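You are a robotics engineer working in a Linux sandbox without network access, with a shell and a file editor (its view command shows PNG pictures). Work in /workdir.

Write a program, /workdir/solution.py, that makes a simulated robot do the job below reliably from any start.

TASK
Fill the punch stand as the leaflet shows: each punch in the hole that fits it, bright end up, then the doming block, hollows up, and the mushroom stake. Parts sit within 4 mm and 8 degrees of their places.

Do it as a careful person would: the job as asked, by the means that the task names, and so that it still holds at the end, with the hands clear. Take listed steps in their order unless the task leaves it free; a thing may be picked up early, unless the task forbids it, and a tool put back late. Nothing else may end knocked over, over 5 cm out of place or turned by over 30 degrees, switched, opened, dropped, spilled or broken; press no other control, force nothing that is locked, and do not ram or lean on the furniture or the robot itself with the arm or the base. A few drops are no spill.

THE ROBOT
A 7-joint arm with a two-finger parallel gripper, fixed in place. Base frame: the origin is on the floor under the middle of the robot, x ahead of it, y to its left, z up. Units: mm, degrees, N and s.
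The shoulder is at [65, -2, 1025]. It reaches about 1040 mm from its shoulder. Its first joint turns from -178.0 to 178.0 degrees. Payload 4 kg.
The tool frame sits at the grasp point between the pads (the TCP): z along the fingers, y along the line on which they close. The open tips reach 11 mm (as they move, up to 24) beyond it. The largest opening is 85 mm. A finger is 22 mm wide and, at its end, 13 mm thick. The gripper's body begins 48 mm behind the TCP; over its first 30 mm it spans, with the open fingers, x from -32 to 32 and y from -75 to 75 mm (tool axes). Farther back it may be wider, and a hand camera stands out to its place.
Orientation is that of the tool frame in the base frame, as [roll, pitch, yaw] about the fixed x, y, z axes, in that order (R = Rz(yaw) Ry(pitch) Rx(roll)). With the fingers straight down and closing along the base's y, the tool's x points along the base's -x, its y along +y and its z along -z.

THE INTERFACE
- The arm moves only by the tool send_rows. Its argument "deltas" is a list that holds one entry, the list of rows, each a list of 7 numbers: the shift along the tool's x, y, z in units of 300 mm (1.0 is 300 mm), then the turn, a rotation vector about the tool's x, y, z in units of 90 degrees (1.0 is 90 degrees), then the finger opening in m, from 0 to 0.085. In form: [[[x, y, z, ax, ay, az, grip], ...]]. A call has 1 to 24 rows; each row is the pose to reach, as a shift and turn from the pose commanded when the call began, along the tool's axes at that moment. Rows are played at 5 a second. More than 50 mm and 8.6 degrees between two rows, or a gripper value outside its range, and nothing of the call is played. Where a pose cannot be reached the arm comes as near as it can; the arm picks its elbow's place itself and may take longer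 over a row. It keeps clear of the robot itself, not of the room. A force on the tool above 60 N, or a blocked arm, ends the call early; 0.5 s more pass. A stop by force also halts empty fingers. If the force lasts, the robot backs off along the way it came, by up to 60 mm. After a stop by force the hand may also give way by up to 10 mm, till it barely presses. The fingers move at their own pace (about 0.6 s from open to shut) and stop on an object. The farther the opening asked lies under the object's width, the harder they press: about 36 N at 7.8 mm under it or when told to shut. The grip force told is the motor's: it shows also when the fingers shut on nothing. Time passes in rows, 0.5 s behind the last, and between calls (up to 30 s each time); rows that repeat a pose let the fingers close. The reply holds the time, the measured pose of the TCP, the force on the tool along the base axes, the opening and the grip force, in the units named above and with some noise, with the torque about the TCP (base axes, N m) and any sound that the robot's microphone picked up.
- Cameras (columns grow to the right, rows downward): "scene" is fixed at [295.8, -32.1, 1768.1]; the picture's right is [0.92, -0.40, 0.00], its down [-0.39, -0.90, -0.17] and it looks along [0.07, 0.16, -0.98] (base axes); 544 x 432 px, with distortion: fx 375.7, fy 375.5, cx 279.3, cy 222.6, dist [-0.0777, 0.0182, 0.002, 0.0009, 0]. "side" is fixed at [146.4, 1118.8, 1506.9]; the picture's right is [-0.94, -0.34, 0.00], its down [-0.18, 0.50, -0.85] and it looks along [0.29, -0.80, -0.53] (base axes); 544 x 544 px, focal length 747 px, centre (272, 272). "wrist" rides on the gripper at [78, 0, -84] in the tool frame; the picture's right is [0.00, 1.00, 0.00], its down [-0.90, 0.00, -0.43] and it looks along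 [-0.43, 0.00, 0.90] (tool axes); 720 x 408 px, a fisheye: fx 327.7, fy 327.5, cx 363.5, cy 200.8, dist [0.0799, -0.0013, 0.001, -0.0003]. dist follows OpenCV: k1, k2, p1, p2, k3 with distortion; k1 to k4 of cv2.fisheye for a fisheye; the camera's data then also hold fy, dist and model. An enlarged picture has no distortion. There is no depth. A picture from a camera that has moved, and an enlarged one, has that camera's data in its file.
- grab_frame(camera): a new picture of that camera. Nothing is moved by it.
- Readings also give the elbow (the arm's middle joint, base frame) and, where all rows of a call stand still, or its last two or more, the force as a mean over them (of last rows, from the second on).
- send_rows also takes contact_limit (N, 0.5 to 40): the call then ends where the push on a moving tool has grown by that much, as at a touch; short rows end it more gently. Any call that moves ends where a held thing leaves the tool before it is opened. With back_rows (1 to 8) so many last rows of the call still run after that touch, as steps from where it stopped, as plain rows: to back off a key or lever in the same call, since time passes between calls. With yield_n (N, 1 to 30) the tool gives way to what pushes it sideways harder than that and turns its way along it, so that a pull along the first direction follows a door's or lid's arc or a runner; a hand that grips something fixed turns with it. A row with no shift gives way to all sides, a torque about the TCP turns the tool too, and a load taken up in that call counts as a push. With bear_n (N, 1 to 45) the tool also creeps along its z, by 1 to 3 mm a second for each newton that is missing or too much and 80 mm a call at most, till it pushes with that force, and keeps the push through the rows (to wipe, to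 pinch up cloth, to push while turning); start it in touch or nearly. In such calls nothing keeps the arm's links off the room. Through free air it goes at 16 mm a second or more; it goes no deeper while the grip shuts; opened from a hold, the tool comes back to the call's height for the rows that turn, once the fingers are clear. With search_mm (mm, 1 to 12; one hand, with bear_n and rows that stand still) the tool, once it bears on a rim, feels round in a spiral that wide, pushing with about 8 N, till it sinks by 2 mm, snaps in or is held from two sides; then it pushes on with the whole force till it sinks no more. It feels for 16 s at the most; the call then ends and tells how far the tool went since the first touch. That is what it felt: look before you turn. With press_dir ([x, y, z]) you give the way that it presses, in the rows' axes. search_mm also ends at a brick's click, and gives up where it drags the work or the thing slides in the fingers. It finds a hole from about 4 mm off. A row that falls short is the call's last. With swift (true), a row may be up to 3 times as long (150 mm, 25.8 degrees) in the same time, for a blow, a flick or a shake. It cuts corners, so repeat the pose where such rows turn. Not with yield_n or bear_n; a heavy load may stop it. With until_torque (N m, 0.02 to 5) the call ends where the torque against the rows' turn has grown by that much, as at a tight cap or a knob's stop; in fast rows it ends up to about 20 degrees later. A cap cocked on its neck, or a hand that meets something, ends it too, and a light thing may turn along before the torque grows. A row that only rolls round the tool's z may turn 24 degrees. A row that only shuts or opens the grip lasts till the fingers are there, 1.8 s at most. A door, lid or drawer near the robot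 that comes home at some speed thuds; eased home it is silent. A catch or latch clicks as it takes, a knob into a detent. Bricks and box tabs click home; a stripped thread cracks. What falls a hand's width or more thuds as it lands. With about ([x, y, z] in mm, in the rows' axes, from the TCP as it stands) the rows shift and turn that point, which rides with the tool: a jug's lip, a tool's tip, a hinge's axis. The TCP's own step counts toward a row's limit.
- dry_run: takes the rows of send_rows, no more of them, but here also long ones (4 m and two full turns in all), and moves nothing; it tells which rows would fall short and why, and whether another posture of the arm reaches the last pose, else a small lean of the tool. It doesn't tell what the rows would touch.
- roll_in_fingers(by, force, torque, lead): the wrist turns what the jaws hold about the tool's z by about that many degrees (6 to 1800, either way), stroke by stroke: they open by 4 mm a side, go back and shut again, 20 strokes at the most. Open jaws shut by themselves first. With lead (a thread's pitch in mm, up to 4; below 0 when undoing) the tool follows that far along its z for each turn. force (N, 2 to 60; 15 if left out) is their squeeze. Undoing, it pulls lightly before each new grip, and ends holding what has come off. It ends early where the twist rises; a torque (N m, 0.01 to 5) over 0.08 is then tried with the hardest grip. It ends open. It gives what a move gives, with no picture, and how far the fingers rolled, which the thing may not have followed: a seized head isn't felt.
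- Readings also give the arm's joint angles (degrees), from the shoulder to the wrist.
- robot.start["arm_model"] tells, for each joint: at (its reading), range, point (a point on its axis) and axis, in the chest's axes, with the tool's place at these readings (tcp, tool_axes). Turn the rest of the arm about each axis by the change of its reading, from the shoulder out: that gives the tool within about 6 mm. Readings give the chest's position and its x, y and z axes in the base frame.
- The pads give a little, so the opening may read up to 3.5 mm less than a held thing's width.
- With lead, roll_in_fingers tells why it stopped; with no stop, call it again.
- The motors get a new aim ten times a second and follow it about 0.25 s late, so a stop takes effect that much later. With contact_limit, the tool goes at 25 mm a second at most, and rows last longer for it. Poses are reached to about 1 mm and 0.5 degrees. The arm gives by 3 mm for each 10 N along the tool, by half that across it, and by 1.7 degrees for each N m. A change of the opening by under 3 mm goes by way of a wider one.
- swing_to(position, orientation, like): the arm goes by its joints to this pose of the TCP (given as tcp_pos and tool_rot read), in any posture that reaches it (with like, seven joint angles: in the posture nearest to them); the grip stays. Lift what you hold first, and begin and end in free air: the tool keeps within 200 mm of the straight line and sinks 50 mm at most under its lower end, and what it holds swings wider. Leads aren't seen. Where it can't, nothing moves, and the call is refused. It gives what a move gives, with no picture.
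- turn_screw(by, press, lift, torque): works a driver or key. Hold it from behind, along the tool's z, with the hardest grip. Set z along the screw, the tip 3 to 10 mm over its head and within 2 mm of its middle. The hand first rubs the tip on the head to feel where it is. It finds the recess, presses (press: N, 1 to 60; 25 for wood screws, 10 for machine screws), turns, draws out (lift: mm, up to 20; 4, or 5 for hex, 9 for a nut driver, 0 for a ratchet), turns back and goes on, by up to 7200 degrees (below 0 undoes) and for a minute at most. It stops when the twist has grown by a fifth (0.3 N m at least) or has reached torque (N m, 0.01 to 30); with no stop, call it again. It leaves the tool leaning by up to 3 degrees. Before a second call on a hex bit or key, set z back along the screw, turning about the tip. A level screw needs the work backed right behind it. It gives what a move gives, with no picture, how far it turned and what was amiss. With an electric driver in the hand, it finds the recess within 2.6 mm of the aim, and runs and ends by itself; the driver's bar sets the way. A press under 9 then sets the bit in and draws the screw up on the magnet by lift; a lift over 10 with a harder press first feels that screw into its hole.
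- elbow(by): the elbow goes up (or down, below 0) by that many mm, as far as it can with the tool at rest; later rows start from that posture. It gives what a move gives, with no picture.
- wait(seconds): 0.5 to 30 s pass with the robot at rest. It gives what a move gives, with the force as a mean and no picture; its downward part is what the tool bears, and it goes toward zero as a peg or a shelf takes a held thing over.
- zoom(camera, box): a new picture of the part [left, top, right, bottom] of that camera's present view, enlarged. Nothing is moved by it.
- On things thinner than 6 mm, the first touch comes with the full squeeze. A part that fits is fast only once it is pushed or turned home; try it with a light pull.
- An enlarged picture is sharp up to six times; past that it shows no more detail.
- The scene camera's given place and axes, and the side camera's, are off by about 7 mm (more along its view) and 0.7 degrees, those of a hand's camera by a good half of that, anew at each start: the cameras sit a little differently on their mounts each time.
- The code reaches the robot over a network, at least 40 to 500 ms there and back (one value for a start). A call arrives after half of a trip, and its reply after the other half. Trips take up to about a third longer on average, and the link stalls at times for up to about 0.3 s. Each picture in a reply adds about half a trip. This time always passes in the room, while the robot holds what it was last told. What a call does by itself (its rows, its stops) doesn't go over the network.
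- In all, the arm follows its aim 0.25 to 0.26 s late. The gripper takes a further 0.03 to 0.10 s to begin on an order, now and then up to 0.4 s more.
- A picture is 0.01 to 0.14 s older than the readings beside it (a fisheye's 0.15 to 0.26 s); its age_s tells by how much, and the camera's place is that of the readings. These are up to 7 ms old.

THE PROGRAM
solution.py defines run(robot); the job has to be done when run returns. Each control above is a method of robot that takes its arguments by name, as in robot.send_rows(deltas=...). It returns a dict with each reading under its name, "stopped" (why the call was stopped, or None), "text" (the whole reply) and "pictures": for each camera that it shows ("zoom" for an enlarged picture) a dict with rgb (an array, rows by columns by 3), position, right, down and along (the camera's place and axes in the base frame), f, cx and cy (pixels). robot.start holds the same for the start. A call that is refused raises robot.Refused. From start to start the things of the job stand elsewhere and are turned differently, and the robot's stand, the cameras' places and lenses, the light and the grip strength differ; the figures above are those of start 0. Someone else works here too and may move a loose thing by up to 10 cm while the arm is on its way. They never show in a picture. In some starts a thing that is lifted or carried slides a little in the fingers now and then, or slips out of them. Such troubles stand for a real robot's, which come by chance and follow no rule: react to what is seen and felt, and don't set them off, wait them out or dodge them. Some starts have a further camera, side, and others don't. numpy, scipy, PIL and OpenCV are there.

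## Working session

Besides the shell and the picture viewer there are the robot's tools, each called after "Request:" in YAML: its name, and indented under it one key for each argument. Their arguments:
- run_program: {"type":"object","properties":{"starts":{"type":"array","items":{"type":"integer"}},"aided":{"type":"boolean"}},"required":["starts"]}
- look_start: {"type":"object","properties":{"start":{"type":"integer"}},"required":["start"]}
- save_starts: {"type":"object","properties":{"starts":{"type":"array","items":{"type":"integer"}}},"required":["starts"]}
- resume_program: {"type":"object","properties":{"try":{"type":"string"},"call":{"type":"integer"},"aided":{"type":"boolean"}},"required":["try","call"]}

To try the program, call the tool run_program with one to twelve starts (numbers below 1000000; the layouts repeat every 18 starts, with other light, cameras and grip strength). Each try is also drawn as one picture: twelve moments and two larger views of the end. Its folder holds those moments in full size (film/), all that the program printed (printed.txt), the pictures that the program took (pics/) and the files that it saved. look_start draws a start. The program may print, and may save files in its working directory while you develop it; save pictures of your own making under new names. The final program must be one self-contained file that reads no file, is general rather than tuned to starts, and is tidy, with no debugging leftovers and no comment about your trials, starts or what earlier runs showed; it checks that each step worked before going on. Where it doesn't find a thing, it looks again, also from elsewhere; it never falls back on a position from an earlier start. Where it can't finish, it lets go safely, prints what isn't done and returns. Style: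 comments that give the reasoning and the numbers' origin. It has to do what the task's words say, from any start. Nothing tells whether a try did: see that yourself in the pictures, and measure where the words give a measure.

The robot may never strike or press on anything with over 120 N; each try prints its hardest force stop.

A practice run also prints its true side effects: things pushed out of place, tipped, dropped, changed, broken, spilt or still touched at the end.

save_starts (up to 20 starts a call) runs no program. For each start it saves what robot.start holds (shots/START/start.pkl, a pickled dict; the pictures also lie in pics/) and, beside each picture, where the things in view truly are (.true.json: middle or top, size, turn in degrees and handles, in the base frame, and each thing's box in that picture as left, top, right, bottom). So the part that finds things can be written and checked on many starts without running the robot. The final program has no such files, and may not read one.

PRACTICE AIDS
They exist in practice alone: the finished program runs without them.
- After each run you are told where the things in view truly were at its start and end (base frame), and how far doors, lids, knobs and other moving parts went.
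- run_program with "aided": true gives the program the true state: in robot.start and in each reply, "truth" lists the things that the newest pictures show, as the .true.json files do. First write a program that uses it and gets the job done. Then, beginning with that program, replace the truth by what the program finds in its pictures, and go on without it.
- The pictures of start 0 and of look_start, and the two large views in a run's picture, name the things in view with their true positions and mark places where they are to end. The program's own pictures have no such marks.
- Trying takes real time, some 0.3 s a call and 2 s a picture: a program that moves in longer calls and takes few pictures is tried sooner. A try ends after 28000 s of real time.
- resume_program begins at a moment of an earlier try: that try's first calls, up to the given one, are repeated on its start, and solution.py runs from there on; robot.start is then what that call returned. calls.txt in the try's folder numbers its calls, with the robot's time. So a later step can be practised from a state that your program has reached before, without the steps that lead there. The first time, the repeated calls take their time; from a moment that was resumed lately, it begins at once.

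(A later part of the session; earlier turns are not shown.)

Request:
run_program:
  starts: [0,8]
  aided: true

```text
start 0: the program ran to its end; ended at 578 s after 291 calls; force stops 0; side effects: none; picture: runs/006_start0/film.png
truly, at the start (base frame, mm): medium doming punch middle [457.0, 427.0, 767.0], turned -90.0 degrees; narrow liner middle [445.0, 381.0, 763.0], turned 90.0 degrees; broad planisher middle [452.0, 333.0, 763.0], turned -90.0 degrees; tiny doming punch middle [453.0, 284.0, 764.0], turned -90.0 degrees; wide liner middle [452.0, -81.0, 765.0], turned -90.0 degrees; big doming punch middle [439.0, -131.0, 769.0], turned 90.0 degrees; slim planisher middle [450.0, -177.0, 762.0], turned -90.0 degrees; small doming punch middle [439.0, -226.0, 765.0], turned 90.0 degrees; doming block middle [653.0, 399.0, 758.0], turned -82.0 degrees; mushroom stake middle [597.0, -128.0, 791.0], turned -90.0 degrees
truly, at the end (base frame, mm): medium doming punch middle [461.0, 430.0, 767.0], turned -90.0 degrees; narrow liner middle [477.0, 191.0, 806.0], turned 90.0 degrees; broad planisher middle [478.0, 27.0, 809.0], turned -90.0 degrees; tiny doming punch middle [446.0, 285.0, 764.0], turned -92.0 degrees; wide liner middle [452.0, -81.0, 765.0], turned -90.0 degrees; big doming punch middle [524.0, 17.0, 813.0], turned -162.0 degrees; slim planisher middle [449.0, -177.0, 762.0], turned -90.0 degrees; small doming punch middle [444.0, -224.0, 765.0], turned 91.0 degrees; doming block middle [579.0, 319.0, 758.0], turned -87.0 degrees; mushroom stake middle [428.0, 47.0, 806.0], turned -92.0 degrees; punch stand middle [477.0, 102.0, 767.0], turned -90.0 degrees; green work board middle [502.0, 102.0, 749.0], turned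 -90.0 degrees; leaflet middle [822.0, 90.0, 863.0], turned -90.0 degrees
58.8, -9.6, 74.8, -112.2]
elbow: [327.0, 173.8, 1299.9]
chest position: [0.1, -0.1, 1024.8]
chest axes: [[1.0, 0.0, 0.0], [0.0, 1.0, 0.0], [0.0, 0.0, 1.0]]
heard: thud
stopped: the held thing left the tool; the commanded pose is now the measured one
[{'name': 'doming block', 'centre': [579.0, 319.0, 758.0], 'size': [50.0, 50.0, 26.0], 'yaw': -87.0, 'tilt': 0, 'foot_top_z': [745.0, 771.0]}]
mushroom stake seat (90, 0, True) 0.0 0.0 plan 1.2
    before 536.5 [596.9, -128.5, 893.6] [-180.0, 0.2, -89.8] F [-0.6, -0.1, 0.2] [0.01, -0.02, 0.01] w 53.8 0.2 None [ -7.  40.  12.  77.  -9.  64. -69.]
    truth {'name': 'mushroom stake', 'centre': [597.0, -128.0, 791.0], 'size': [42.0, 42.0, 85.0], 'yaw': -90.0, 'tilt': 0, 'foot_top_z': [749.0, 834.0]}
    at 544.4 [598.1, -127.4, 833.8] [-179.8, -0.5, -90.3] F [-0.1, 0.3, 0.0] [0.02, -0.01, 0.01] w 53.8 0.1 None [ -6.  45.  12.  81. -10.  55. -70.]
    shut 550.4 [597.2, -129.0, 833.5] [-179.6, 0.0, -89.8] F [0.2, 0.1, 0.5] [-0.01, -0.02, -0.02] w 41.7 35.4 None [ -7.  44.  12.  81. -10.  55. -68.]
    lifted 552.5 [596.5, -128.0, 873.5] [-179.6, 0.0, -89.8] F [0.3, -0.3, -3.7] [-0.02, 0.0, -0.02] w 41.7 35.7 None [ -7.  41.  12.  79. -10.  60. -69.]
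    truth {'name': 'mushroom stake', 'centre': [595.0, -127.0, 830.0], 'size': [42.0, 42.0, 85.0], 'yaw': -93.0, 'tilt': 2, 'foot_top_z': [787.0, 873.0]} [ 596.3 -127.   831. ]
    over 559.1 [426.8, 45.7, 888.8] [-179.9, -0.1, -90.0] F [-0.1, -0.1, -2.8] [0.01, 0.01, 0.01] w 41.7 35.8 None [  6.  20.  -1. 114.   1.  45. -98.]
    truth {'name': 'mushroom stake', 'centre': [426.0, 46.0, 845.0], 'size': [42.0, 42.0, 85.0], 'yaw': -93.0, 'tilt': 2, 'foot_top_z': [802.0, 888.0]} [426.8  46.1 846.1]
    down 567.9 [429.3, 45.9, 850.2] [-179.0, -0.3, -89.3] F [1.2, 0.1, -2.1] [0.0, -0.08, 0.02] w 41.7 35.7 stopped in row 15: the force on the tool changed by as much as was asked; the commanded pose now lies on the row's line, as far along as the tool got [  7.  24.  -1. 118.   1.  37. -98.]
    left [2.1 0.7 1.5]
    open 569.6 [429.3, 45.9, 850.2] [-179.0, -0.3, -89.3] F [0.1, -0.1, 0.1] [-0.01, 0.01, 0.0] w 54.5 0.1 None [  7.  24.  -1. 118.   1.  37. -98.]
    back 572.2 [427.6, 46.1, 909.8] [-179.0, -0.3, -89.2] F [-1.3, -0.8, -0.3] [0.0, -0.01, 0.0] w 54.5 0.0 None [  7.  18.  -0. 113.   1.  48. -97.]
    truth {'name': 'mushroom stake', 'centre': [428.0, 47.0, 806.0], 'size': [42.0, 42.0, 85.0], 'yaw': -92.0, 'tilt': 0, 'foot_top_z': [764.0, 849.0]} [427.   46.2 806.2]

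start 8: the program ran to its end; ended at 616 s after 367 calls; force stops 0; side effects: none; picture: runs/006_start8/film.png
truly, at the start (base frame, mm): medium doming punch middle [607.0, 427.0, 767.0], turned -90.0 degrees; narrow liner middle [595.0, 381.0, 763.0], turned 90.0 degrees; broad planisher middle [602.0, 333.0, 763.0], turned -90.0 degrees; tiny doming punch middle [603.0, 284.0, 764.0], turned -90.0 degrees; wide liner middle [602.0, -81.0, 765.0], turned -90.0 degrees; big doming punch middle [589.0, -131.0, 769.0], turned 90.0 degrees; slim planisher middle [600.0, -177.0, 762.0], turned -90.0 degrees; small doming punch middle [589.0, -226.0, 765.0], turned 90.0 degrees; doming block middle [758.0, 372.0, 758.0], turned 9.0 degrees; mushroom stake middle [747.0, -128.0, 791.0], turned -90.0 degrees; punch stand middle [627.0, 102.0, 767.0], turned -90.0 degrees; green work board middle [652.0, 102.0, 749.0], turned -90.0 degrees
truly, at the end (base frame, mm): medium doming punch middle [607.0, 427.0, 767.0], turned -90.0 degrees; narrow liner middle [627.0, 191.0, 806.0], turned -90.0 degrees; broad planisher middle [596.0, 341.0, 749.0], turned 4.0 degrees; tiny doming punch middle [603.0, 284.0, 764.0], turned -90.0 degrees; wide liner middle [628.0, 141.0, 809.0], turned -90.0 degrees; big doming punch middle [675.0, 17.0, 813.0], turned -141.0 degrees; slim planisher middle [593.0, -177.0, 753.0], turned -5.0 degrees; small doming punch middle [674.0, 134.0, 808.0], turned -161.0 degrees; doming block middle [577.0, 155.0, 793.0], turned -90.0 degrees; mushroom stake middle [578.0, 47.0, 806.0], turned -90.0 degrees; punch stand middle [627.0, 102.0, 767.0], turned -90.0 degrees; green work board middle [652.0, 102.0, 749.0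], turned -90.0 degrees; leaflet middle [961.0, 33.0, 863.0], turned -93.0 degrees
 [179.9, 0.1, 0.1] F [0.1, -0.6, 0.2] [0.01, 0.01, 0.02] w 62.5 0.1 None [ 20.  45.   6.  85.  -5.  51. -12.]
    back 563.3 [575.7, 154.4, 877.0] [179.9, 0.1, 0.1] F [0.5, 0.4, 0.2] [-0.01, 0.01, 0.0] w 62.5 0.1 None [ 20.  40.   6.  81.  -5.  59. -13.]
    truth {'name': 'doming block', 'centre': [577.0, 155.0, 793.0], 'size': [50.0, 50.0, 26.0], 'yaw': -90.0, 'tilt': 0, 'foot_top_z': [780.0, 806.0]} [577.  154.2 792.8]
mushroom stake seat (180, 0, True) 0.0 0.0 plan 3.2
    before 576.2 [747.1, -128.4, 893.2] [-180.0, 0.1, -0.2] F [0.6, -0.1, -0.2] [0.01, -0.01, -0.02] w 54.4 0.1 None [-10.  66.   6.  22.  -6.  92.  12.]
    truth {'name': 'mushroom stake', 'centre': [747.0, -128.0, 791.0], 'size': [42.0, 42.0, 85.0], 'yaw': -90.0, 'tilt': 0, 'foot_top_z': [749.0, 834.0]}
    at 583.1 [748.4, -127.9, 833.5] [179.9, 0.1, 0.4] F [-0.2, 0.1, 0.2] [-0.01, 0.02, 0.05] w 54.4 0.1 None [-9. 68.  6. 30. -6. 82. 13.]
    shut 589.0 [747.2, -128.0, 833.0] [179.9, 0.1, -0.1] F [-0.2, 0.2, -0.3] [0.0, 0.0, -0.02] w 41.7 35.5 None [-9. 67.  6. 31. -6. 82. 12.]
    lifted 590.8 [746.5, -128.1, 872.4] [179.9, 0.1, -0.1] F [0.1, -0.3, -2.4] [0.0, 0.01, -0.01] w 41.7 35.5 None [-9. 66.  6. 26. -6. 88. 12.]
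    truth {'name': 'mushroom stake', 'centre': [746.0, -128.0, 831.0], 'size': [42.0, 42.0, 85.0], 'yaw': -90.0, 'tilt': 0, 'foot_top_z': [788.0, 873.0]} [ 746.3 -128.1  830.4]
    over 597.3 [577.2, 46.3, 888.2] [-179.7, -0.1, 0.0] F [0.7, 0.8, -3.2] [-0.04, -0.05, 0.03] w 41.7 35.7 None [ 8. 36.  6. 85. -5. 58. -1.]
    truth {'name': 'mushroom stake', 'centre': [577.0, 46.0, 845.0], 'size': [42.0, 42.0, 85.0], 'yaw': -86.0, 'tilt': 1, 'foot_top_z': [802.0, 888.0]} [577.3  45.7 846.9]
    CORRECT [-0.3  0.3 -1.9]
    down 607.9 [578.4, 46.3, 858.8] [180.0, -0.3, -0.2] F [0.5, 0.8, -2.8] [-0.01, -0.05, -0.05] w 41.7 35.6 stopped in row 13: the force on the tool changed by as much as was asked; the commanded pose now lies on the row's line, as far along as the tool got [ 9. 39.  6. 87. -5. 54. -2.]
    left [0.8 0.4 8.7]
    open 609.5 [577.8, 45.5, 858.9] [-180.0, -0.2, 0.3] F [0.3, 1.1, -0.9] [-0.01, 0.0, -0.02] w 54.6 0.0 None [ 8. 39.  6. 87. -4. 54. -1.]
    back 611.9 [576.9, 45.5, 917.9] [-180.0, -0.2, 0.3] F [0.1, -0.3, -0.3] [0.05, -0.02, 0.02] w 54.6 0.0 None [ 9. 34.  6. 83. -4. 63. -2.]
    truth {'name': 'mushroom stake', 'centre': [578.0, 47.0, 806.0], 'size': [42.0, 42.0, 85.0], 'yaw': -90.0, 'tilt': 0, 'foot_top_z': [764.0, 849.0]} [577.   46.2 806.2]
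```

```bash
cd /workdir; grep -v "^    truth\|^    open\|^    back" runs/006_start0/printed.txt | cut -c1-210 | head -150
```

```text
tiny doming punch seat (0, 60, False) 0.8 10.0 plan 3.1
    before 142.8 [486.4, 284.5, 832.7] [-179.8, 29.7, 0.0] F [1.0, -0.5, -0.4] [0.01, -0.01, 0.0] w 22.1 0.1 None [ 20.  61. -16.  56.  -1.  90. -31.]
    at 150.7 [456.8, 284.9, 780.7] [-180.0, 30.1, -0.3] F [-0.1, -0.6, 0.1] [0.01, -0.01, 0.01] w 22.1 0.0 None [ 20.  62. -16.  65.  -1.  80. -31.]
    shut 156.7 [456.1, 284.1, 781.0] [180.0, 30.0, 0.2] F [0.5, -0.5, 0.5] [0.03, 0.02, -0.04] w 9.4 35.7 None [ 20.  62. -16.  65.  -1.  80. -31.]
    lifted 158.4 [455.2, 282.8, 811.3] [180.0, 30.0, 0.2] F [-0.5, -0.2, -1.1] [0.02, 0.03, 0.01] w 9.4 35.2 None [ 20.  59. -16.  65.  -1.  83. -31.]
SETBACK it slipped out of the fingers
    setback 160.3 [455.7, 282.5, 879.8] [-178.3, 27.7, 1.8] F [0.7, 0.2, 0.2] [-0.03, 0.06, 0.0] w 0.0 28.4 None [ 19.  52. -17.  65.  -2.  88. -31.]
t: 160.3
tcp_pos: [455.7, 282.5, 879.8]
tool_rot: [-178.3, 27.7, 1.8]
force: [0.7, 0.2, 0.2]
ft_torque: [-0.03, 0.06, 0.0]
gripper_width: 0.0
gripper_force: 28.4
joint angles: [19.2, 52.0, -17.2, 65.1, -1.9, 87.5, -30.9]
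elbow: [372.1, 102.2, 1286.0]
chest position: [0.1, -0.1, 1024.8]
chest axes: [[1.0, 0.0, 0.0], [0.0, 1.0, 0.0], [0.0, 0.0, 1.0]]
[{'name': 'tiny doming punch', 'centre': [446.0, 285.0, 764.0], 'size': [13.0, 13.0, 85.0], 'yaw': -92.0, 'tilt': 90, 'foot_top_z': [755.0, 773.0]}]
small doming punch seat (0, 64, False) 0.8 10.0 plan 3.8
    before 177.7 [411.8, -225.9, 836.4] [180.0, 26.0, 180.0] F [0.8, 0.4, 0.8] [0.01, 0.07, 0.04] w 24.8 0.1 None [-38.  26.  11. 130. -78.  24. -59.]
    at 182.9 [439.0, -224.9, 782.5] [179.9, 26.0, -179.9] F [0.1, -0.2, 0.2] [0.0, -0.02, -0.03] w 24.8 0.1 None [ -38.   36.    7.  129. -102.   22.  -38.]
    shut 188.9 [438.5, -226.1, 781.7] [-180.0, 26.0, -179.9] F [-0.5, -0.3, -0.2] [0.0, -0.03, -0.05] w 12.6 35.2 None [ -38.   36.    8.  129. -102.   22.  -38.]
    lifted 190.7 [437.0, -226.2, 810.9] [-180.0, 26.1, -179.9] F [0.1, 0.4, -1.3] [0.02, 0.0, 0.01] w 12.6 35.7 None [-39.  32.   5. 128. -88.  20. -52.]
SETBACK it slipped out of the fingers
    setback 193.8 [437.1, -224.8, 878.1] [-175.8, 32.2, -178.1] F [-0.5, -0.9, -0.3] [0.05, -0.01, -0.02] w 0.0 29.2 the held thing left the tool; the commanded pose is now the measured one [-40.  21.   6. 132.
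t: 193.8
tcp_pos: [437.1, -224.8, 878.1]
tool_rot: [-175.8, 32.2, -178.1]
force: [-0.5, -0.9, -0.3]
ft_torque: [0.05, -0.01, -0.02]
gripper_width: 0.0
gripper_force: 29.2
joint angles: [-39.9, 20.9, 5.9, 131.6, -87.2, 21.8, -52.6]
elbow: [170.3, -97.0, 1419.4]
chest position: [0.1, -0.1, 1024.8]
chest axes: [[1.0, 0.0, 0.0], [0.0, 1.0, 0.0], [0.0, 0.0, 1.0]]
stopped: the held thing left the tool; the commanded pose is now the measured one
[{'name': 'small doming punch', 'centre': [444.0, -224.0, 765.0], 'size': [17.0, 17.0, 88.0], 'yaw': 91.0, 'tilt': 90, 'foot_top_z': [755.0, 775.0]}]
medium doming punch seat (0, 64, False) 0.7 6.0 plan 1.9
    before 209.6 [485.2, 427.8, 840.6] [179.9, 25.9, 0.0] F [-0.7, 0.0, -0.1] [0.01, -0.01, 0.01] w 27.8 0.0 None [ 34.  71. -14.  29.  -4. 101. -41.]
    at 217.7 [456.2, 426.4, 786.4] [-179.7, 26.2, 0.2] F [0.0, 0.4, 0.4] [-0.03, -0.01, -0.03] w 27.8 0.1 None [ 33.  69. -16.  44.  -2.  88. -42.]
    shut 223.6 [459.0, 427.3, 785.7] [179.6, 25.9, -0.1] F [-0.4, 1.3, 0.0] [0.02, 0.0, -0.03] w 15.3 35.8 None [ 34.  70. -16.  42.  -2.  89. -42.]
    lifted 225.3 [458.8, 427.7, 814.6] [179.6, 26.0, -0.1] F [0.3, -1.7, -1.8] [-0.01, 0.02, -0.01] w 15.3 35.7 None [ 34.  68. -16.  41.  -2.  92. -42.]
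SETBACK it slipped out of the fingers
    setback 228.0 [459.9, 427.3, 881.9] [-177.8, 24.4, 1.7] F [0.2, 0.0, 0.0] [-0.01, -0.02, 0.0] w 0.0 29.3 the held thing left the tool; the commanded pose is now the measured one [ 33.  62. -17.  41.  -3.  9
t: 228.0
tcp_pos: [459.9, 427.3, 881.9]
tool_rot: [-177.8, 24.4, 1.7]
force: [0.2, 0.0, 0.0]
ft_torque: [-0.01, -0.02, 0.0]
gripper_width: 0.0
gripper_force: 29.3
joint angles: [33.2, 61.9, -17.0, 41.2, -2.8, 95.1, -42.2]
elbow: [373.6, 198.2, 1224.2]
chest position: [0.1, -0.1, 1024.8]
chest axes: [[1.0, 0.0, 0.0], [0.0, 1.0, 0.0], [0.0, 0.0, 1.0]]
stopped: the held thing left the tool; the commanded pose is now the measured one
[{'name': 'medium doming punch', 'centre': [461.0, 430.0, 767.0], 'size': [21.0, 21.0, 92.0], 'yaw': -90.0, 'tilt': 90, 'foot_top_z': [755.0, 779.0]}]
big doming punch seat (0, 64, False) 0.2 0.0 plan 0.7
    before 244.1 [407.9, -131.1, 841.9] [179.8, 26.1, 179.7] F [-0.3, 0.5, -0.1] [-0.01, -0.01, -0.01] w 31.9 0.1 None [ -23.   21.   12.  141. -103.   18.  -48.]
    at 252.1 [435.0, -130.3, 787.9] [-179.6, 26.2, -179.6] F [-0.1, -0.7, 0.2] [0.03, 0.01, 0.0] w 31.9 0.0 None [ -14.   34.   20.  140. -124.   28.  -29.]
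    shut 257.9 [434.4, -131.2, 787.9] [179.8, 26.4, -179.9] F [0.0, 1.6, 0.3] [0.05, 0.02, 0.0] w 19.4 35.8 None [ -15.   34.   20.  140. -124.   28.  -29.]
    lifted 259.7 [434.7, -132.4, 818.0] [179.9, 26.4, -179.9] F [-0.4, -0.5, -1.8] [0.0, 0.03, 0.07] w 19.4 36.1 None [ -18.   27.   15.  139. -113.   22.  -39.]
    over 269.9 [514.4, 32.8, 857.0] [-179.6, -64.1, -60.3] F [0.2, -1.2, -1.5] [0.04, 0.01, 0.03] w 19.4 35.9 None [  51.   51.   14.  113. -114.  -59.   22.]
    down 278.6 [514.2, 33.2, 817.6] [179.3, -63.9, -59.7] F [-0.6, 1.3, 0.0] [0.03, -0.03, 0.03] w 19.4 35.7 stopped in row 17: the force on the tool changed by as much as was asked; the commanded pose now lies
    left [-0.7  0.2  4. ]
narrow liner seat (0, 31, False) 1.8 0.0 plan 1.6
    before 304.8 [376.5, 380.6, 812.6] [-179.6, 59.2, -179.9] F [0.4, 0.5, -0.1] [-0.02, -0.02, 0.02] w 21.2 0.1 None [ 76.  53.  -9. 118.  94.  65.  12.]
    at 312.7 [428.1, 380.8, 781.8] [-179.9, 58.8, -179.8] F [0.6, 0.0, 0.1] [0.02, -0.01, 0.02] w 21.2 0.1 None [ 70.  57.  -6. 115. 102.  62.  10.]
    shut 318.6 [428.0, 379.8, 782.0] [-179.9, 58.6, -179.6] F [1.1, -0.8, 1.5] [0.03, 0.04, 0.0] w 8.7 35.2 None [ 70.  57.  -6. 116. 102.  62.  10.]
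    lifted 320.4 [428.7, 380.4, 811.1] [-180.0, 58.6, -179.6] F [0.4, -1.3, -1.1] [-0.02, 0.02, -0.02] w 8.7 35.6 None [ 70.  53.  -6. 116. 100.  61.  14.]
    over 334.9 [495.2, 192.5, 863.3] [-179.8, -31.0, -179.8] F [0.6, 0.5, -1.5] [-0.03, -0.03, 0.0] w 8.7 36.0 None [  4.  59. -33.  61.  13.  94. 148.]
    down 343.6 [496.0, 191.3, 823.0] [179.8, -31.2, -179.8] F [0.4, 0.1, 0.9] [0.02, 0.0, 0.02] w 8.7 35.8 stopped in row 17: the force on the tool changed by as much as was asked; the commanded pose now lies o
    left [0.5 0.1 3.5]
SETBACK the arm cannot take it from where it lies
    setback 349.2 [526.7, 191.0, 873.0] [179.8, -31.2, -179.9] F [0.3, 0.4, 0.2] [-0.01, -0.01, 0.01] w 21.1 0.2 None [  6.  62. -33.  50.  14. 101. 150.]
t: 349.2
tcp_pos: [526.7, 191.0, 873.0]
tool_rot: [179.8, -31.2, -179.9]
force: [0.3, 0.4, 0.2]
mean force: [-0.18, 0.06, 0.04]
ft_torque: [-0.01, -0.01, 0.01]
gripper_width: 21.1
gripper_force: 0.2
joint angles: [5.5, 62.5, -32.6, 50.1, 13.9, 100.8, 149.9]
elbow: [431.6, 30.5, 1218.7]
chest position: [0.1, -0.1, 1024.8]
chest axes: [[1.0, 0.0, 0.0], [0.0, 1.0, 0.0], [0.0, 0.0, 1.0]]
SETBACK the arm cannot take it from where it lies
    setback 349.2 [526.7, 191.0, 873.0] [179.8, -31.2, -179.9] F [0.3, 0.4, 0.2] [-0.01, -0.01, 0.01] w 21.1 0.2 None [  6.  62. -33.  50.  14. 101. 150.]
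t: 349.2
tcp_pos: [526.7, 191.0, 873.0]
tool_rot: [179.8, -31.2, -179.9]
force: [0.3, 0.4, 0.2]
mean force: [-0.18, 0.06, 0.04]
ft_torque: [-0.01, -0.01, 0.01]
gripper_width: 21.1
gripper_force: 0.2
joint angles: [5.5, 62.5, -32.6, 50.1, 13.9, 100.8, 149.9]
elbow: [431.6, 30.5, 1218.7]
chest position: [0.1, -0.1, 1024.8]
chest axes: [[1.0, 0.0, 0.0], [0.0, 1.0, 0.0], [0.0, 0.0, 1.0]]
broad planisher rest (0, 60, False) 0.7 0.0 plan 3.1
    before 395.2 [485.5, 332.9, 834.1] [179.8, 30.0, -0.2] F [0.9, 0.8, 0.3] [-0.01, 0.03, -0.02] w 34.1 0.0 None [ 32.  63.   6.  48. -19.  96. -26.]
    at 399.0 [455.6, 332.8, 781.6] [-179.7, 29.9, 0.1] F [1.0, -0.1, 0.6] [-0.01, 0.02, -0.03] w 34.1 0.0 None [ 33.  63.   5.  59. -19.  85. -23.]
    shut 405.0 [455.6, 332.9, 782.3] [-179.7, 29.8, 0.6] F [1.3, 0.1, 0.2] [0.0, 0.0, -0.03] w 22.1 35.9 None [ 33.  63.   5.  59. -19.  85. -23.]
    lifted 406.7 [454.7, 333.0, 811.6] [-179.7, 29.8, 0.6] F [-0.1, 0.0, -1.7] [0.0, 0.03, -0.01] w 22.1 35.6 None [ 33.  60.   5.  58. -19.  88. -24.]
    over 417.6 [438.2, 332.8, 810.8] [180.0, 30.3, -179.8] F [0.2, -0.3, -1.1] [-0.03, 0.02, -0.03] w 22.1 35.9 None [ 59.  38.   4. 115.  69.  24.  61.]
    down 425.2 [439.1, 333.6, 782.5] [-179.7, 29.8, -179.6] F [0.0, 0.5, 3.2] [-0.01, 0.0, -0.02] w 22.1 36.2 None [ 61.  42.   7. 115.  74.  21.  54.]
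    left [0.9 0.5 0.2]
broad planisher seat (0, 26, True) 2.1 6.0 plan 1.5
    before 446.8 [379.9, 333.1, 803.7] [179.8, -64.0, 0.0] F [-0.7, 0.4, 0.7] [0.0, 0.01, 0.0] w 34.2 0.0 None [ 76.  58.  -9. 126. -80. -72.  -2.]
    at 454.7 [435.1, 332.4, 777.5] [179.6, -64.0, 0.6] F [0.9, 0.3, -0.6] [0.0, 0.0, -0.04] w 34.2 0.2 None [ 70.  62.  -4. 123. -71. -69.  -3.]
    shut 460.5 [434.8, 333.6, 778.3] [179.6, -64.0, 0.5] F [0.2, -0.4, -0.1] [0.01, -0.01, -0.01] w 22.1 35.4 None [ 70.  61.  -4. 123. -71. -69.  -3.]
    lifted 462.3 [433.9, 333.8, 807.1] [179.7, -64.0, 0.5] F [0.5, 0.0, -1.8] [0.0, 0.03, 0.03] w 22.1 35.6 None [ 70.  57.  -4. 124. -73. -68.   0.]
    over 474.6 [462.7, 26.5, 857.4] [179.7, 26.0, 179.7] F [1.0, 0.1, -1.0] [0.03, 0.04, 0.02] w 22.1 35.5 None [ -27.   25.  -41.  135.  -84.  -19. -100.]
    down 482.7 [463.3, 26.2, 819.0] [180.0, 26.1, -179.7] F [0.4, 3.8, -3.3] [0.08, 0.03, 0.04] w 22.1 35.7 None [ -27.   35.  -44.  138.  -65.  -29. -117.]
    left [1.1 0.5 5.8]
doming block seat (90, 0, True) 0.0 4.0 plan 0.8
    before 503.4 [653.1, 399.6, 834.0] [179.9, 0.2, -81.9] F [0.5, 0.3, -1.2] [-0.03, -0.04, 0.03] w 62.2 0.1 None [  36.   72.   12.   20.  -12.   88. -113.]
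    at 511.4 [652.5, 397.9, 772.9] [179.9, 0.2, -81.9] F [0.2, -0.3, -0.2] [0.02, -0.03, 0.0] w 62.2 0.0 None [  36.   74.   12.   27.  -12.   80. -112.]
    shut 517.4 [652.9, 398.7, 773.5] [-180.0, 0.4, -82.4] F [0.3, -0.2, 1.0] [-0.02, -0.01, 0.03] w 50.0 35.2 None [  36.   74.   12.   27.  -12.   80. -113.]
    lifted 519.1 [652.9, 398.6, 796.7] [-180.0, 0.4, -82.4] F [-0.4, 0.1, -4.8] [0.01, -0.06, 0.02] w 50.0 35.5 None [  36.   73.   12.   25.  -12.   82. -113.]
SETBACK it slipped out of the fingers
    setback 524.1 [577.4, 316.6, 893.0] [176.7, 1.3, -87.1] F [0.2, 0.3, 0.2] [0.0, -0.02, -0.02] w 0.1 25.9 the held thing left the tool; the commanded pose is now the measured one [  34.   49.    9.   59.  -1
t: 524.1
tcp_pos: [577.4, 316.6, 893.0]
tool_rot: [176.7, 1.3, -87.1]
force: [0.2, 0.3, 0.2]
ft_torque: [0.0, -0.02, -0.02]
gripper_width: 0.1
gripper_force: 25.9
joint angles: [33.8, 49.4, 8.9, 58.8, -9.6, 74.8, -112.2]
elbow: [327.0, 173.8, 1299.9]
chest position: [0.1, -0.1, 1024.8]
chest axes: [[1.0, 0.0, 0.0], [0.0, 1.0, 0.0], [0.0, 0.0, 1.0]]
heard: thud
stopped: the held thing left the tool; the commanded pose is now the measured one
[{'name': 'doming block', 'centre': [579.0, 319.0, 758.0], 'size': [50.0, 50.0, 26.0], 'yaw': -87.0, 'tilt': 0, 'foot_top_z': [745.0, 771.0]}]
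mushroom stake seat (90, 0, True) 0.0 0.0 plan 1.2
    before 536.5 [596.9, -128.5, 893.6] [-180.0, 0.2, -89.8] F [-0.6, -0.1, 0.2] [0.01, -0.02, 0.01] w 53.8 0.2 None [ -7.  40.  12.  77.  -9.  64. -69.]
    at 544.4 [598.1, -127.4, 833.8] [-179.8, -0.5, -90.3] F [-0.1, 0.3, 0.0] [0.02, -0.01, 0.01] w 53.8 0.1 None [ -6.  45.  12.  81. -10.  55. -70.]
    shut 550.4 [597.2, -129.0, 833.5] [-179.6, 0.0, -89.8] F [0.2, 0.1, 0.5] [-0.01, -0.02, -0.02] w 41.7 35.4 None [ -7.  44.  12.  81. -10.  55. -68.]
    lifted 552.5 [596.5, -128.0, 873.5] [-179.6, 0.0, -89.8] F [0.3, -0.3, -3.7] [-0.02, 0.0, -0.02] w 41.7 35.7 None [ -7.  41.  12.  79. -10.  60. -69.]
    over 559.1 [426.8, 45.7, 888.8] [-179.9, -0.1, -90.0] F [-0.1, -0.1, -2.8] [0.01, 0.01, 0.01] w 41.7 35.8 None [  6.  20.  -1. 114.   1.  45. -98.]
    down 567.9 [429.3, 45.9, 850.2] [-179.0, -0.3, -89.3] F [1.2, 0.1, -2.1] [0.0, -0.08, 0.02] w 41.7 35.7 stopped in row 15: the force on the tool changed by as much as was asked; the commanded pose now lies 
    left [2.1 0.7 1.5]
```

View /workdir/runs/006_start0/film.png

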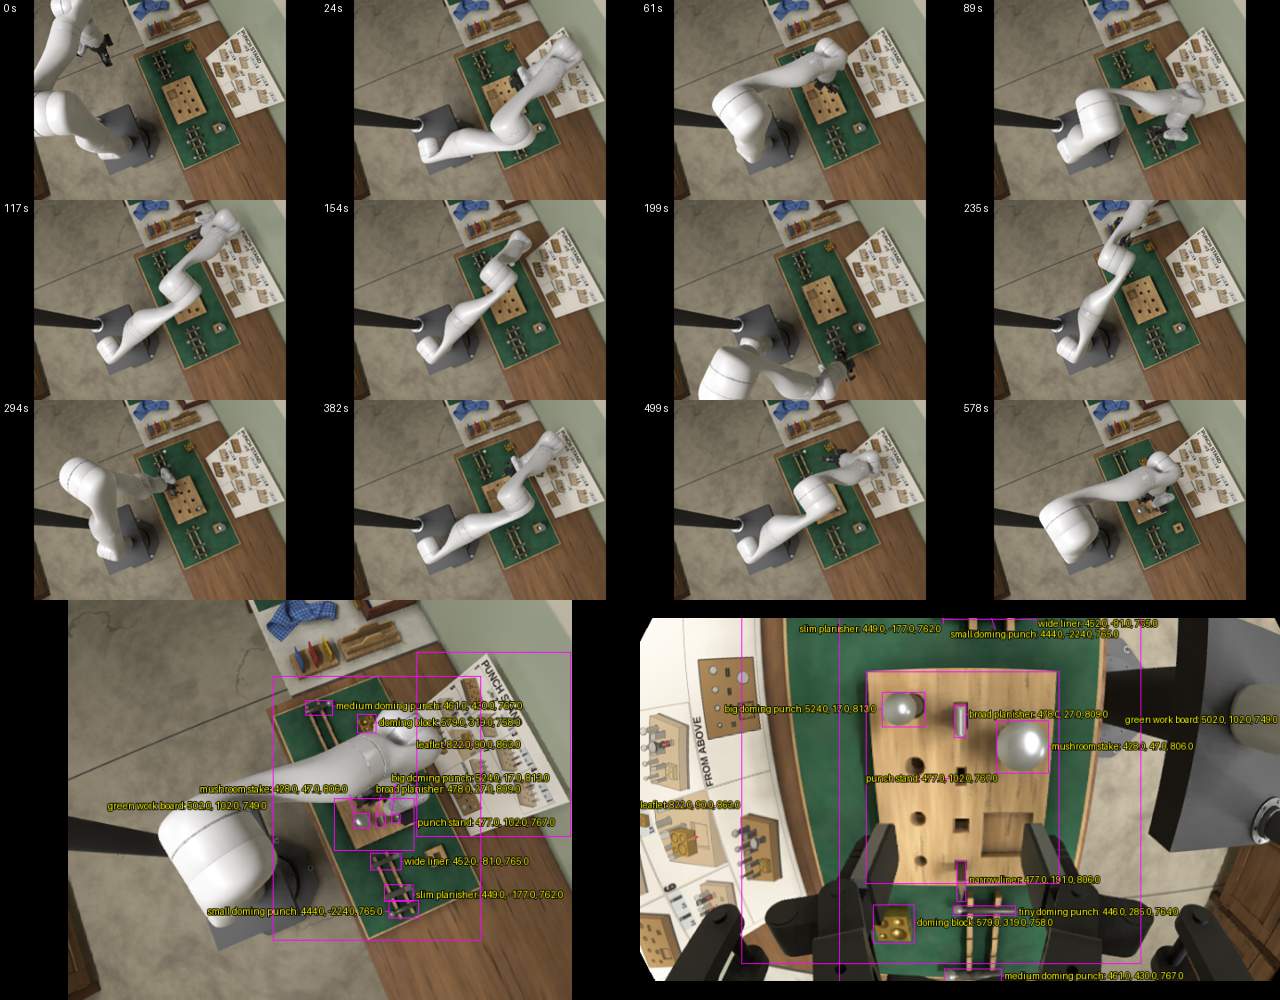

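```bash
cd /workdir; grep -v "^    open\|^    back\|^t:\|^tcp\|^tool\|^force\|^ft_\|^grip\|^joint\|^elbow\|^chest\|^mean\|^    at\|^    before" runs/006_start8/printed.txt | sed "s/'name': '[a-z ]*', //; s/'size': [^]]*], //; s/, 'foot_top_z': [^]]*]//" | cut -c1-170 | head -130; sed -n 95,125p runs/006_start0/calls.txt | cut -c1-260
```

```text
tiny doming punch rest (0, 90, False) 0.5 0.0 plan 4.9
    truth {'centre': [603.0, 284.0, 764.0], 'yaw': -90.0, 'tilt': 90}
    shut 139.6 [598.2, 284.2, 779.1] [-179.9, 0.0, 0.1] F [-0.5, -0.2, 0.5] [0.01, 0.0, 0.02] w 9.8 36.1 None [ 19.  57. -18.  68.  18.  58. -39.]
SETBACK it slipped out of the fingers
    setback 141.6 [599.9, 283.7, 808.1] [-179.9, 0.0, 0.1] F [0.3, 0.1, 0.0] [0.03, 0.03, -0.04] w 0.1 26.3 stopped in row 5: the held thing left the tool; the commanded 
stopped in row 5: the held thing left the tool; the commanded pose is now the measured one
[{'centre': [603.0, 284.0, 764.0], 'yaw': -90.0, 'tilt': 90}]
small doming punch seat (0, 50, False) 0.7 6.0 plan 6.0
    truth {'centre': [589.0, -226.0, 765.0], 'yaw': 90.0, 'tilt': 90}
    shut 175.8 [581.6, -226.4, 783.9] [180.0, 40.0, -179.8] F [0.2, 0.6, 0.7] [-0.04, 0.01, 0.0] w 12.9 35.6 None [ -36.   45.   -0.  117. -126.   27.  -22.]
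    lifted 177.4 [582.1, -227.6, 813.4] [180.0, 40.0, -179.8] F [-0.4, 0.0, -0.5] [0.01, 0.01, 0.0] w 12.9 35.4 None [ -39.   41.   -5.  117. -120.   22.  -27.]
    truth {'centre': [589.0, -228.0, 795.0], 'yaw': 90.0, 'tilt': 90} [ 589.5 -227.2  795. ]
    over 187.9 [665.3, 149.5, 856.1] [-179.5, -50.2, -60.4] F [0.2, -0.2, -0.6] [0.03, 0.02, 0.0] w 12.9 35.6 None [  37.   58.    1.   71. -127.  -70.   56.]
    truth {'centre': [675.0, 135.0, 848.0], 'yaw': -161.0, 'tilt': 0} [674.3 134.5 848. ]
    down 195.1 [665.1, 149.7, 817.5] [179.9, -49.9, -59.6] F [-1.7, 1.0, -0.8] [0.06, 0.07, -0.02] w 12.9 36.2 None [  37.   61.    1.   71. -126.  -67.   53.]
    left [-0.2 -0.5  6.1]
    truth {'centre': [674.0, 134.0, 808.0], 'yaw': -161.0, 'tilt': 0} [674.2 134.1 804. ]
medium doming punch rest (0, 90, False) 0.5 0.0 plan 6.8
    truth {'centre': [607.0, 427.0, 767.0], 'yaw': -90.0, 'tilt': 90}
    shut 231.1 [599.1, 427.5, 781.5] [-179.9, 0.1, -0.2] F [1.3, -1.2, 0.0] [0.01, 0.01, -0.04] w 15.4 35.7 None [ 34.  68. -15.  40.  14.  73. -44.]
SETBACK it slipped out of the fingers
    setback 232.6 [598.2, 427.1, 810.1] [-179.8, 0.1, -0.2] F [0.9, 0.3, 0.1] [0.01, 0.0, -0.03] w 0.0 28.8 None [ 34.  66. -15.  39.  14.  76. -44.]
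[{'centre': [607.0, 427.0, 767.0], 'yaw': -90.0, 'tilt': 90}]
big doming punch seat (0, 55, False) 0.0 0.0 plan 2.9
    truth {'centre': [589.0, -131.0, 769.0], 'yaw': 90.0, 'tilt': 90}
    shut 265.4 [582.6, -131.7, 785.4] [179.8, 35.2, 179.9] F [0.2, 1.1, 0.1] [-0.01, -0.04, 0.0] w 19.5 35.4 None [ -13.   42.   11.  122. -133.   25.  -31.]
    lifted 267.1 [584.9, -132.6, 816.1] [179.8, 35.2, 179.9] F [0.1, -0.1, -2.0] [0.01, 0.0, 0.01] w 19.5 35.9 None [ -17.   37.    6.  121. -126.   19.  -36.]
    truth {'centre': [591.0, -133.0, 799.0], 'yaw': 90.0, 'tilt': 90} [ 591.3 -131.9  799.7]
    over 276.3 [661.3, 26.7, 860.3] [-179.8, -55.0, -40.2] F [0.3, -0.2, -2.2] [0.03, 0.05, -0.02] w 19.5 36.2 None [ 28.  46.   4. 106. -88. -45.  34.]
    truth {'centre': [675.0, 17.0, 853.0], 'yaw': -141.0, 'tilt': 0} [673.9  16.8 853.4]
    down 284.0 [662.0, 27.8, 819.4] [-179.9, -54.9, -40.1] F [-0.3, 0.4, -1.1] [-0.01, 0.07, 0.0] w 19.5 35.4 stopped in row 17: the force on the tool changed by as much 
    left [-0.1  0.2  4. ]
    truth {'centre': [675.0, 17.0, 813.0], 'yaw': -141.0, 'tilt': 0} [674.2  16.5 809. ]
narrow liner seat (0, 55, False) 0.5 6.0 plan 0.9
    truth {'centre': [595.0, 381.0, 763.0], 'yaw': 90.0, 'tilt': 90}
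    shut 316.2 [587.3, 381.8, 779.2] [179.8, 35.1, -180.0] F [0.3, 0.4, 0.1] [0.01, 0.01, 0.0] w 8.8 36.2 None [57. 52. 16. 92. 47. 18. 88.]
    lifted 317.8 [586.6, 381.2, 808.9] [179.8, 35.1, -180.0] F [-0.6, 0.8, -0.2] [-0.02, 0.0, -0.02] w 8.8 36.0 None [56. 49. 13. 92. 46. 22. 91.]
    truth {'centre': [594.0, 381.0, 793.0], 'yaw': 90.0, 'tilt': 90} [594.3 380.4 793.2]
    over 326.6 [611.0, 192.6, 853.7] [179.5, -55.1, 0.5] F [0.1, 0.4, -0.2] [0.01, 0.02, -0.02] w 8.8 35.7 None [ 28.  42.  -6. 124. -42. -47.  15.]
    truth {'centre': [627.0, 192.0, 846.0], 'yaw': -90.0, 'tilt': 0} [627.1 192.6 846.4]
    down 333.7 [611.2, 191.5, 816.1] [179.8, -54.9, 0.1] F [0.6, -0.5, -0.8] [-0.04, 0.0, -0.01] w 8.8 35.8 None [ 28.  48.  -7. 124. -38. -52.  11.]
    left [-0.1 -0.1  5.9]
    truth {'centre': [627.0, 191.0, 806.0], 'yaw': -90.0, 'tilt': 0} [627.  192.4 802.5]
wide liner seat (0, 64, False) 0.5 6.0 plan 0.3
    truth {'centre': [602.0, -81.0, 765.0], 'yaw': -90.0, 'tilt': 90}
    shut 365.5 [604.8, -80.8, 782.7] [180.0, 26.4, 0.4] F [-0.8, 0.2, -0.2] [0.03, -0.01, 0.02] w 13.2 36.0 None [-3. 69. 14. 42. -8. 95. 12.]
    lifted 367.1 [605.6, -80.2, 813.5] [180.0, 26.4, 0.4] F [1.1, -0.3, -0.9] [-0.02, -0.02, -0.01] w 13.2 35.7 None [-3. 67. 14. 41. -8. 99. 12.]
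    truth {'centre': [603.0, -80.0, 796.0], 'yaw': -90.0, 'tilt': 90} [602.8 -80.4 796.3]
    over 382.3 [610.3, 142.3, 851.3] [179.6, -64.0, 0.4] F [0.5, -0.2, -0.5] [0.03, 0.06, 0.01] w 12.9 36.0 None [  -3.   60.  -43.  132.  148.   84. -148.]
    truth {'centre': [628.0, 142.0, 849.0], 'yaw': -90.0, 'tilt': 1} [627.6 141.7 848.8]
    down 389.4 [610.0, 141.7, 814.9] [178.9, -63.7, 1.0] F [3.2, 1.5, 0.4] [0.08, -0.08, 0.01] w 12.9 35.8 None [  -2.   66.  -40.  131.  152.   88. -150.]
    left [ 0.2 -0.4  7.1]
    truth {'centre': [628.0, 141.0, 809.0], 'yaw': -90.0, 'tilt': 0} [627.  141.9 805. ]
slim planisher rest (0, 90, False) 0.5 0.0 plan 1.7
    truth {'centre': [599.0, -177.0, 762.0], 'yaw': -90.0, 'tilt': 90}
    shut 420.9 [595.6, -177.1, 776.9] [179.7, 0.0, -0.1] F [0.5, 0.8, 0.6] [0.0, -0.02, 0.0] w 15.9 35.9 None [-32.  54. -26.  79.  27.  53.  -1.]
    lifted 422.5 [596.0, -177.5, 805.9] [-179.9, -0.2, -0.1] F [0.2, -0.4, -1.1] [0.02, 0.03, 0.0] w 15.9 36.0 None [-33.  52. -27.  78.  25.  56.   0.]
    truth {'centre': [600.0, -177.0, 791.0], 'yaw': -90.0, 'tilt': 90} [ 600.5 -177.3  791.5]
SETBACK swing_to was refused (it found no way there; nothing moved)
    setback 426.8 [596.2, -177.4, 805.9] [153.4, 8.2, 69.8] F [-0.1, -0.7, 0.2] [0.01, 0.04, -0.02] w 15.9 35.7 None [-17.  40.  -7. 109.  72.  16.  17.]
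[{'centre': [593.0, -177.0, 753.0], 'yaw': -5.0, 'tilt': 90}]
broad planisher rest (0, 90, False) 0.2 0.0 plan 1.3
    truth {'centre': [602.0, 333.0, 763.0], 'yaw': -90.0, 'tilt': 90}
    shut 456.1 [598.5, 332.5, 777.5] [180.0, -0.1, 0.0] F [0.1, 1.1, 0.2] [0.03, 0.01, 0.01] w 22.0 35.3 None [ 24.  60. -18.  61.  18.  62. -42.]
    lifted 457.6 [598.8, 333.0, 805.7] [179.9, -0.1, 0.0] F [0.1, -0.8, -2.0] [0.0, 0.0, 0.02] w 22.0 36.0 None [ 24.  58. -18.  59.  17.  65. -41.]
    truth {'centre': [602.0, 333.0, 792.0], 'yaw': -90.0, 'tilt': 90} [602.3 333.5 791.7]
SETBACK swing_to was refused (it found no way there; nothing moved)
    setback 462.0 [597.8, 332.4, 806.9] [150.1, -13.3, 72.5] F [-0.7, -0.2, -1.1] [0.0, 0.0, 0.01] w 22.0 35.6 None [ 38.  46.  -3.  97.  66.  23. -30.]
[{'centre': [596.0, 341.0, 749.0], 'yaw': 4.0, 'tilt': 90}]
doming block rest (270, 15, False) 0.3 0.0 plan 4.4
    truth {'centre': [758.0, 372.0, 758.0], 'yaw': 9.0, 'tilt': 0}
    shut 489.6 [754.5, 371.6, 773.7] [-179.8, -15.2, 8.7] F [0.2, 0.8, 0.0] [-0.02, 0.0, 0.05] w 50.0 35.7 None [ 27.  75. -16.  28.  22.  64. -28.]
    lifted 491.4 [755.0, 371.4, 797.4] [-179.8, -15.2, 8.7] F [0.6, 0.2, -4.3] [0.02, 0.0, 0.0] w 50.0 35.8 None [ 27.  74. -16.  27.  22.  67. -27.]
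    truth {'centre': [759.0, 372.0, 782.0], 'yaw': 9.0, 'tilt': 0} [758.5 371.8 781.7]
    over 500.4 [701.9, -213.9, 797.4] [-180.0, -14.9, -89.8] F [-0.8, -0.8, -4.3] [-0.02, -0.02, 0.01] w 50.0 35.8 None [ -6.  62.  14.  53.   2.  62. -78.]
    truth {'centre': [702.0, -219.0, 779.0], 'yaw': -90.0, 'tilt': 1} [ 701.8 -218.6  782.1]
    CORRECT [ 0.2 -0.4 -3.1]
    down 511.1 [702.5, -214.6, 777.1] [-179.8, -15.4, -90.1] F [-0.3, 0.3, -0.1] [0.11, 0.15, 0.01] w 50.0 35.6 None [ -6.  63.  15.  54.   2.  60. -78.]
    left [ 0.5 -0.5  0.6]
    truth {'centre': [702.0, -218.0, 758.0], 'yaw': -90.0, 'tilt': 0} [ 702.  -218.   757.8]
doming block seat (0, 0, False) 0.0 4.0 plan 0.7
    truth {'centre': [702.0, -218.0, 758.0], 'yaw': -90.0, 'tilt': 0}
    shut 539.0 [701.2, -218.0, 773.8] [179.8, 0.1, 0.1] F [1.0, -0.8, -0.2] [0.02, 0.02, 0.0] w 50.0 35.8 None [-17.  66.   5.  45.  -4.  69.  21.]
    lifted 540.4 [701.8, -218.6, 797.0] [179.9, 0.2, 0.1] F [0.6, 0.1, -3.7] [0.0, 0.0, 0.0] w 50.0 35.9 None [-17.  64.   5.  44.  -4.  72.  21.]
    truth {'centre': [703.0, -219.0, 782.0], 'yaw': -90.0, 'tilt': 0} [ 702.6 -218.6  781.2]
    over 549.0 [576.7, 153.9, 832.3] [-179.9, -0.1, 0.1] F [-0.2, 0.3, -4.1] [-0.01, -0.02, 0.01] w 50.0 36.1 None [ 20.  43.   6.  84.  -5.  53. -12.]
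    truth {'centre': [577.0, 154.0, 812.0], 'yaw': -90.0, 'tilt': 0} [576.7 153.8 816.8]
    CORRECT [ 0.3  0.2 -4.8]
    down 558.5 [576.4, 154.7, 816.1] [179.9, 0.1, 0.0] F [2.4, -2.0, -4.2] [-0.04, -0.09, 0.02] w 50.0 36.0 None [ 20.  45.   6.  84.  -5.  51. -12.]
    left [0.5 0.7 2.7]
    truth {'centre': [577.0, 155.0, 793.0], 'yaw': -90.0, 'tilt': 0} [577.  154.2 792.8]
mushroom stake seat (180, 0, True) 0.0 0.0 plan 3.2
    truth {'centre': [747.0, -128.0, 791.0], 'yaw': -90.0, 'tilt': 0}
    shut 589.0 [747.2, -128.0, 833.0] [179.9, 0.1, -0.1] F [-0.2, 0.2, -0.3] [0.0, 0.0, -0.02] w 41.7 35.5 None [-9. 67.  6. 31. -6. 82. 12.]
    lifted 590.8 [746.5, -128.1, 872.4] [179.9, 0.1, -0.1] F [0.1, -0.3, -2.4] [0.0, 0.01, -0.01] w 41.7 35.5 None [-9. 66.  6. 26. -6. 88. 12.]
    truth {'centre': [746.0, -128.0, 831.0], 'yaw': -90.0, 'tilt': 0} [ 746.3 -128.1  830.4]
    over 597.3 [577.2, 46.3, 888.2] [-179.7, -0.1, 0.0] F [0.7, 0.8, -3.2] [-0.04, -0.05, 0.03] w 41.7 35.7 None [ 8. 36.  6. 85. -5. 58. -1.]
    truth {'centre': [577.0, 46.0, 845.0], 'yaw': -86.0, 'tilt': 1} [577.3  45.7 846.9]
    CORRECT [-0.3  0.3 -1.9]
    down 607.9 [578.4, 46.3, 858.8] [180.0, -0.3, -0.2] F [0.5, 0.8, -2.8] [-0.01, -0.05, -0.05] w 41.7 35.6 stopped in row 13: the force on the tool changed by as much a
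    left [0.8 0.4 8.7]
    truth {'centre': [578.0, 47.0, 806.0], 'yaw': -90.0, 'tilt': 0} [577.   46.2 806.2]
95 195.5 s wait
96 197.5 s send_rows
97 199.3 s send_rows
98 199.6 s grab_frame
99 203.3 s send_rows
100 206.5 s swing_to
101 209.6 s swing_to
102 211.0 s send_rows
103 212.4 s send_rows
104 213.8 s send_rows
105 214.2 s zoom
106 217.7 s send_rows
107 219.1 s send_rows
108 220.4 s send_rows
109 221.8 s send_rows
110 223.6 s send_rows
111 225.3 s send_rows
112 225.6 s zoom
113 228.0 s swing_to
114 229.8 s wait
115 232.5 s send_rows
116 234.5 s send_rows
117 234.7 s grab_frame
118 237.2 s send_rows
119 240.7 s swing_to
120 244.1 s swing_to
121 245.4 s send_rows
122 246.8 s send_rows
123 248.2 s send_rows
124 248.5 s zoom
125 252.1 s send_rows
```

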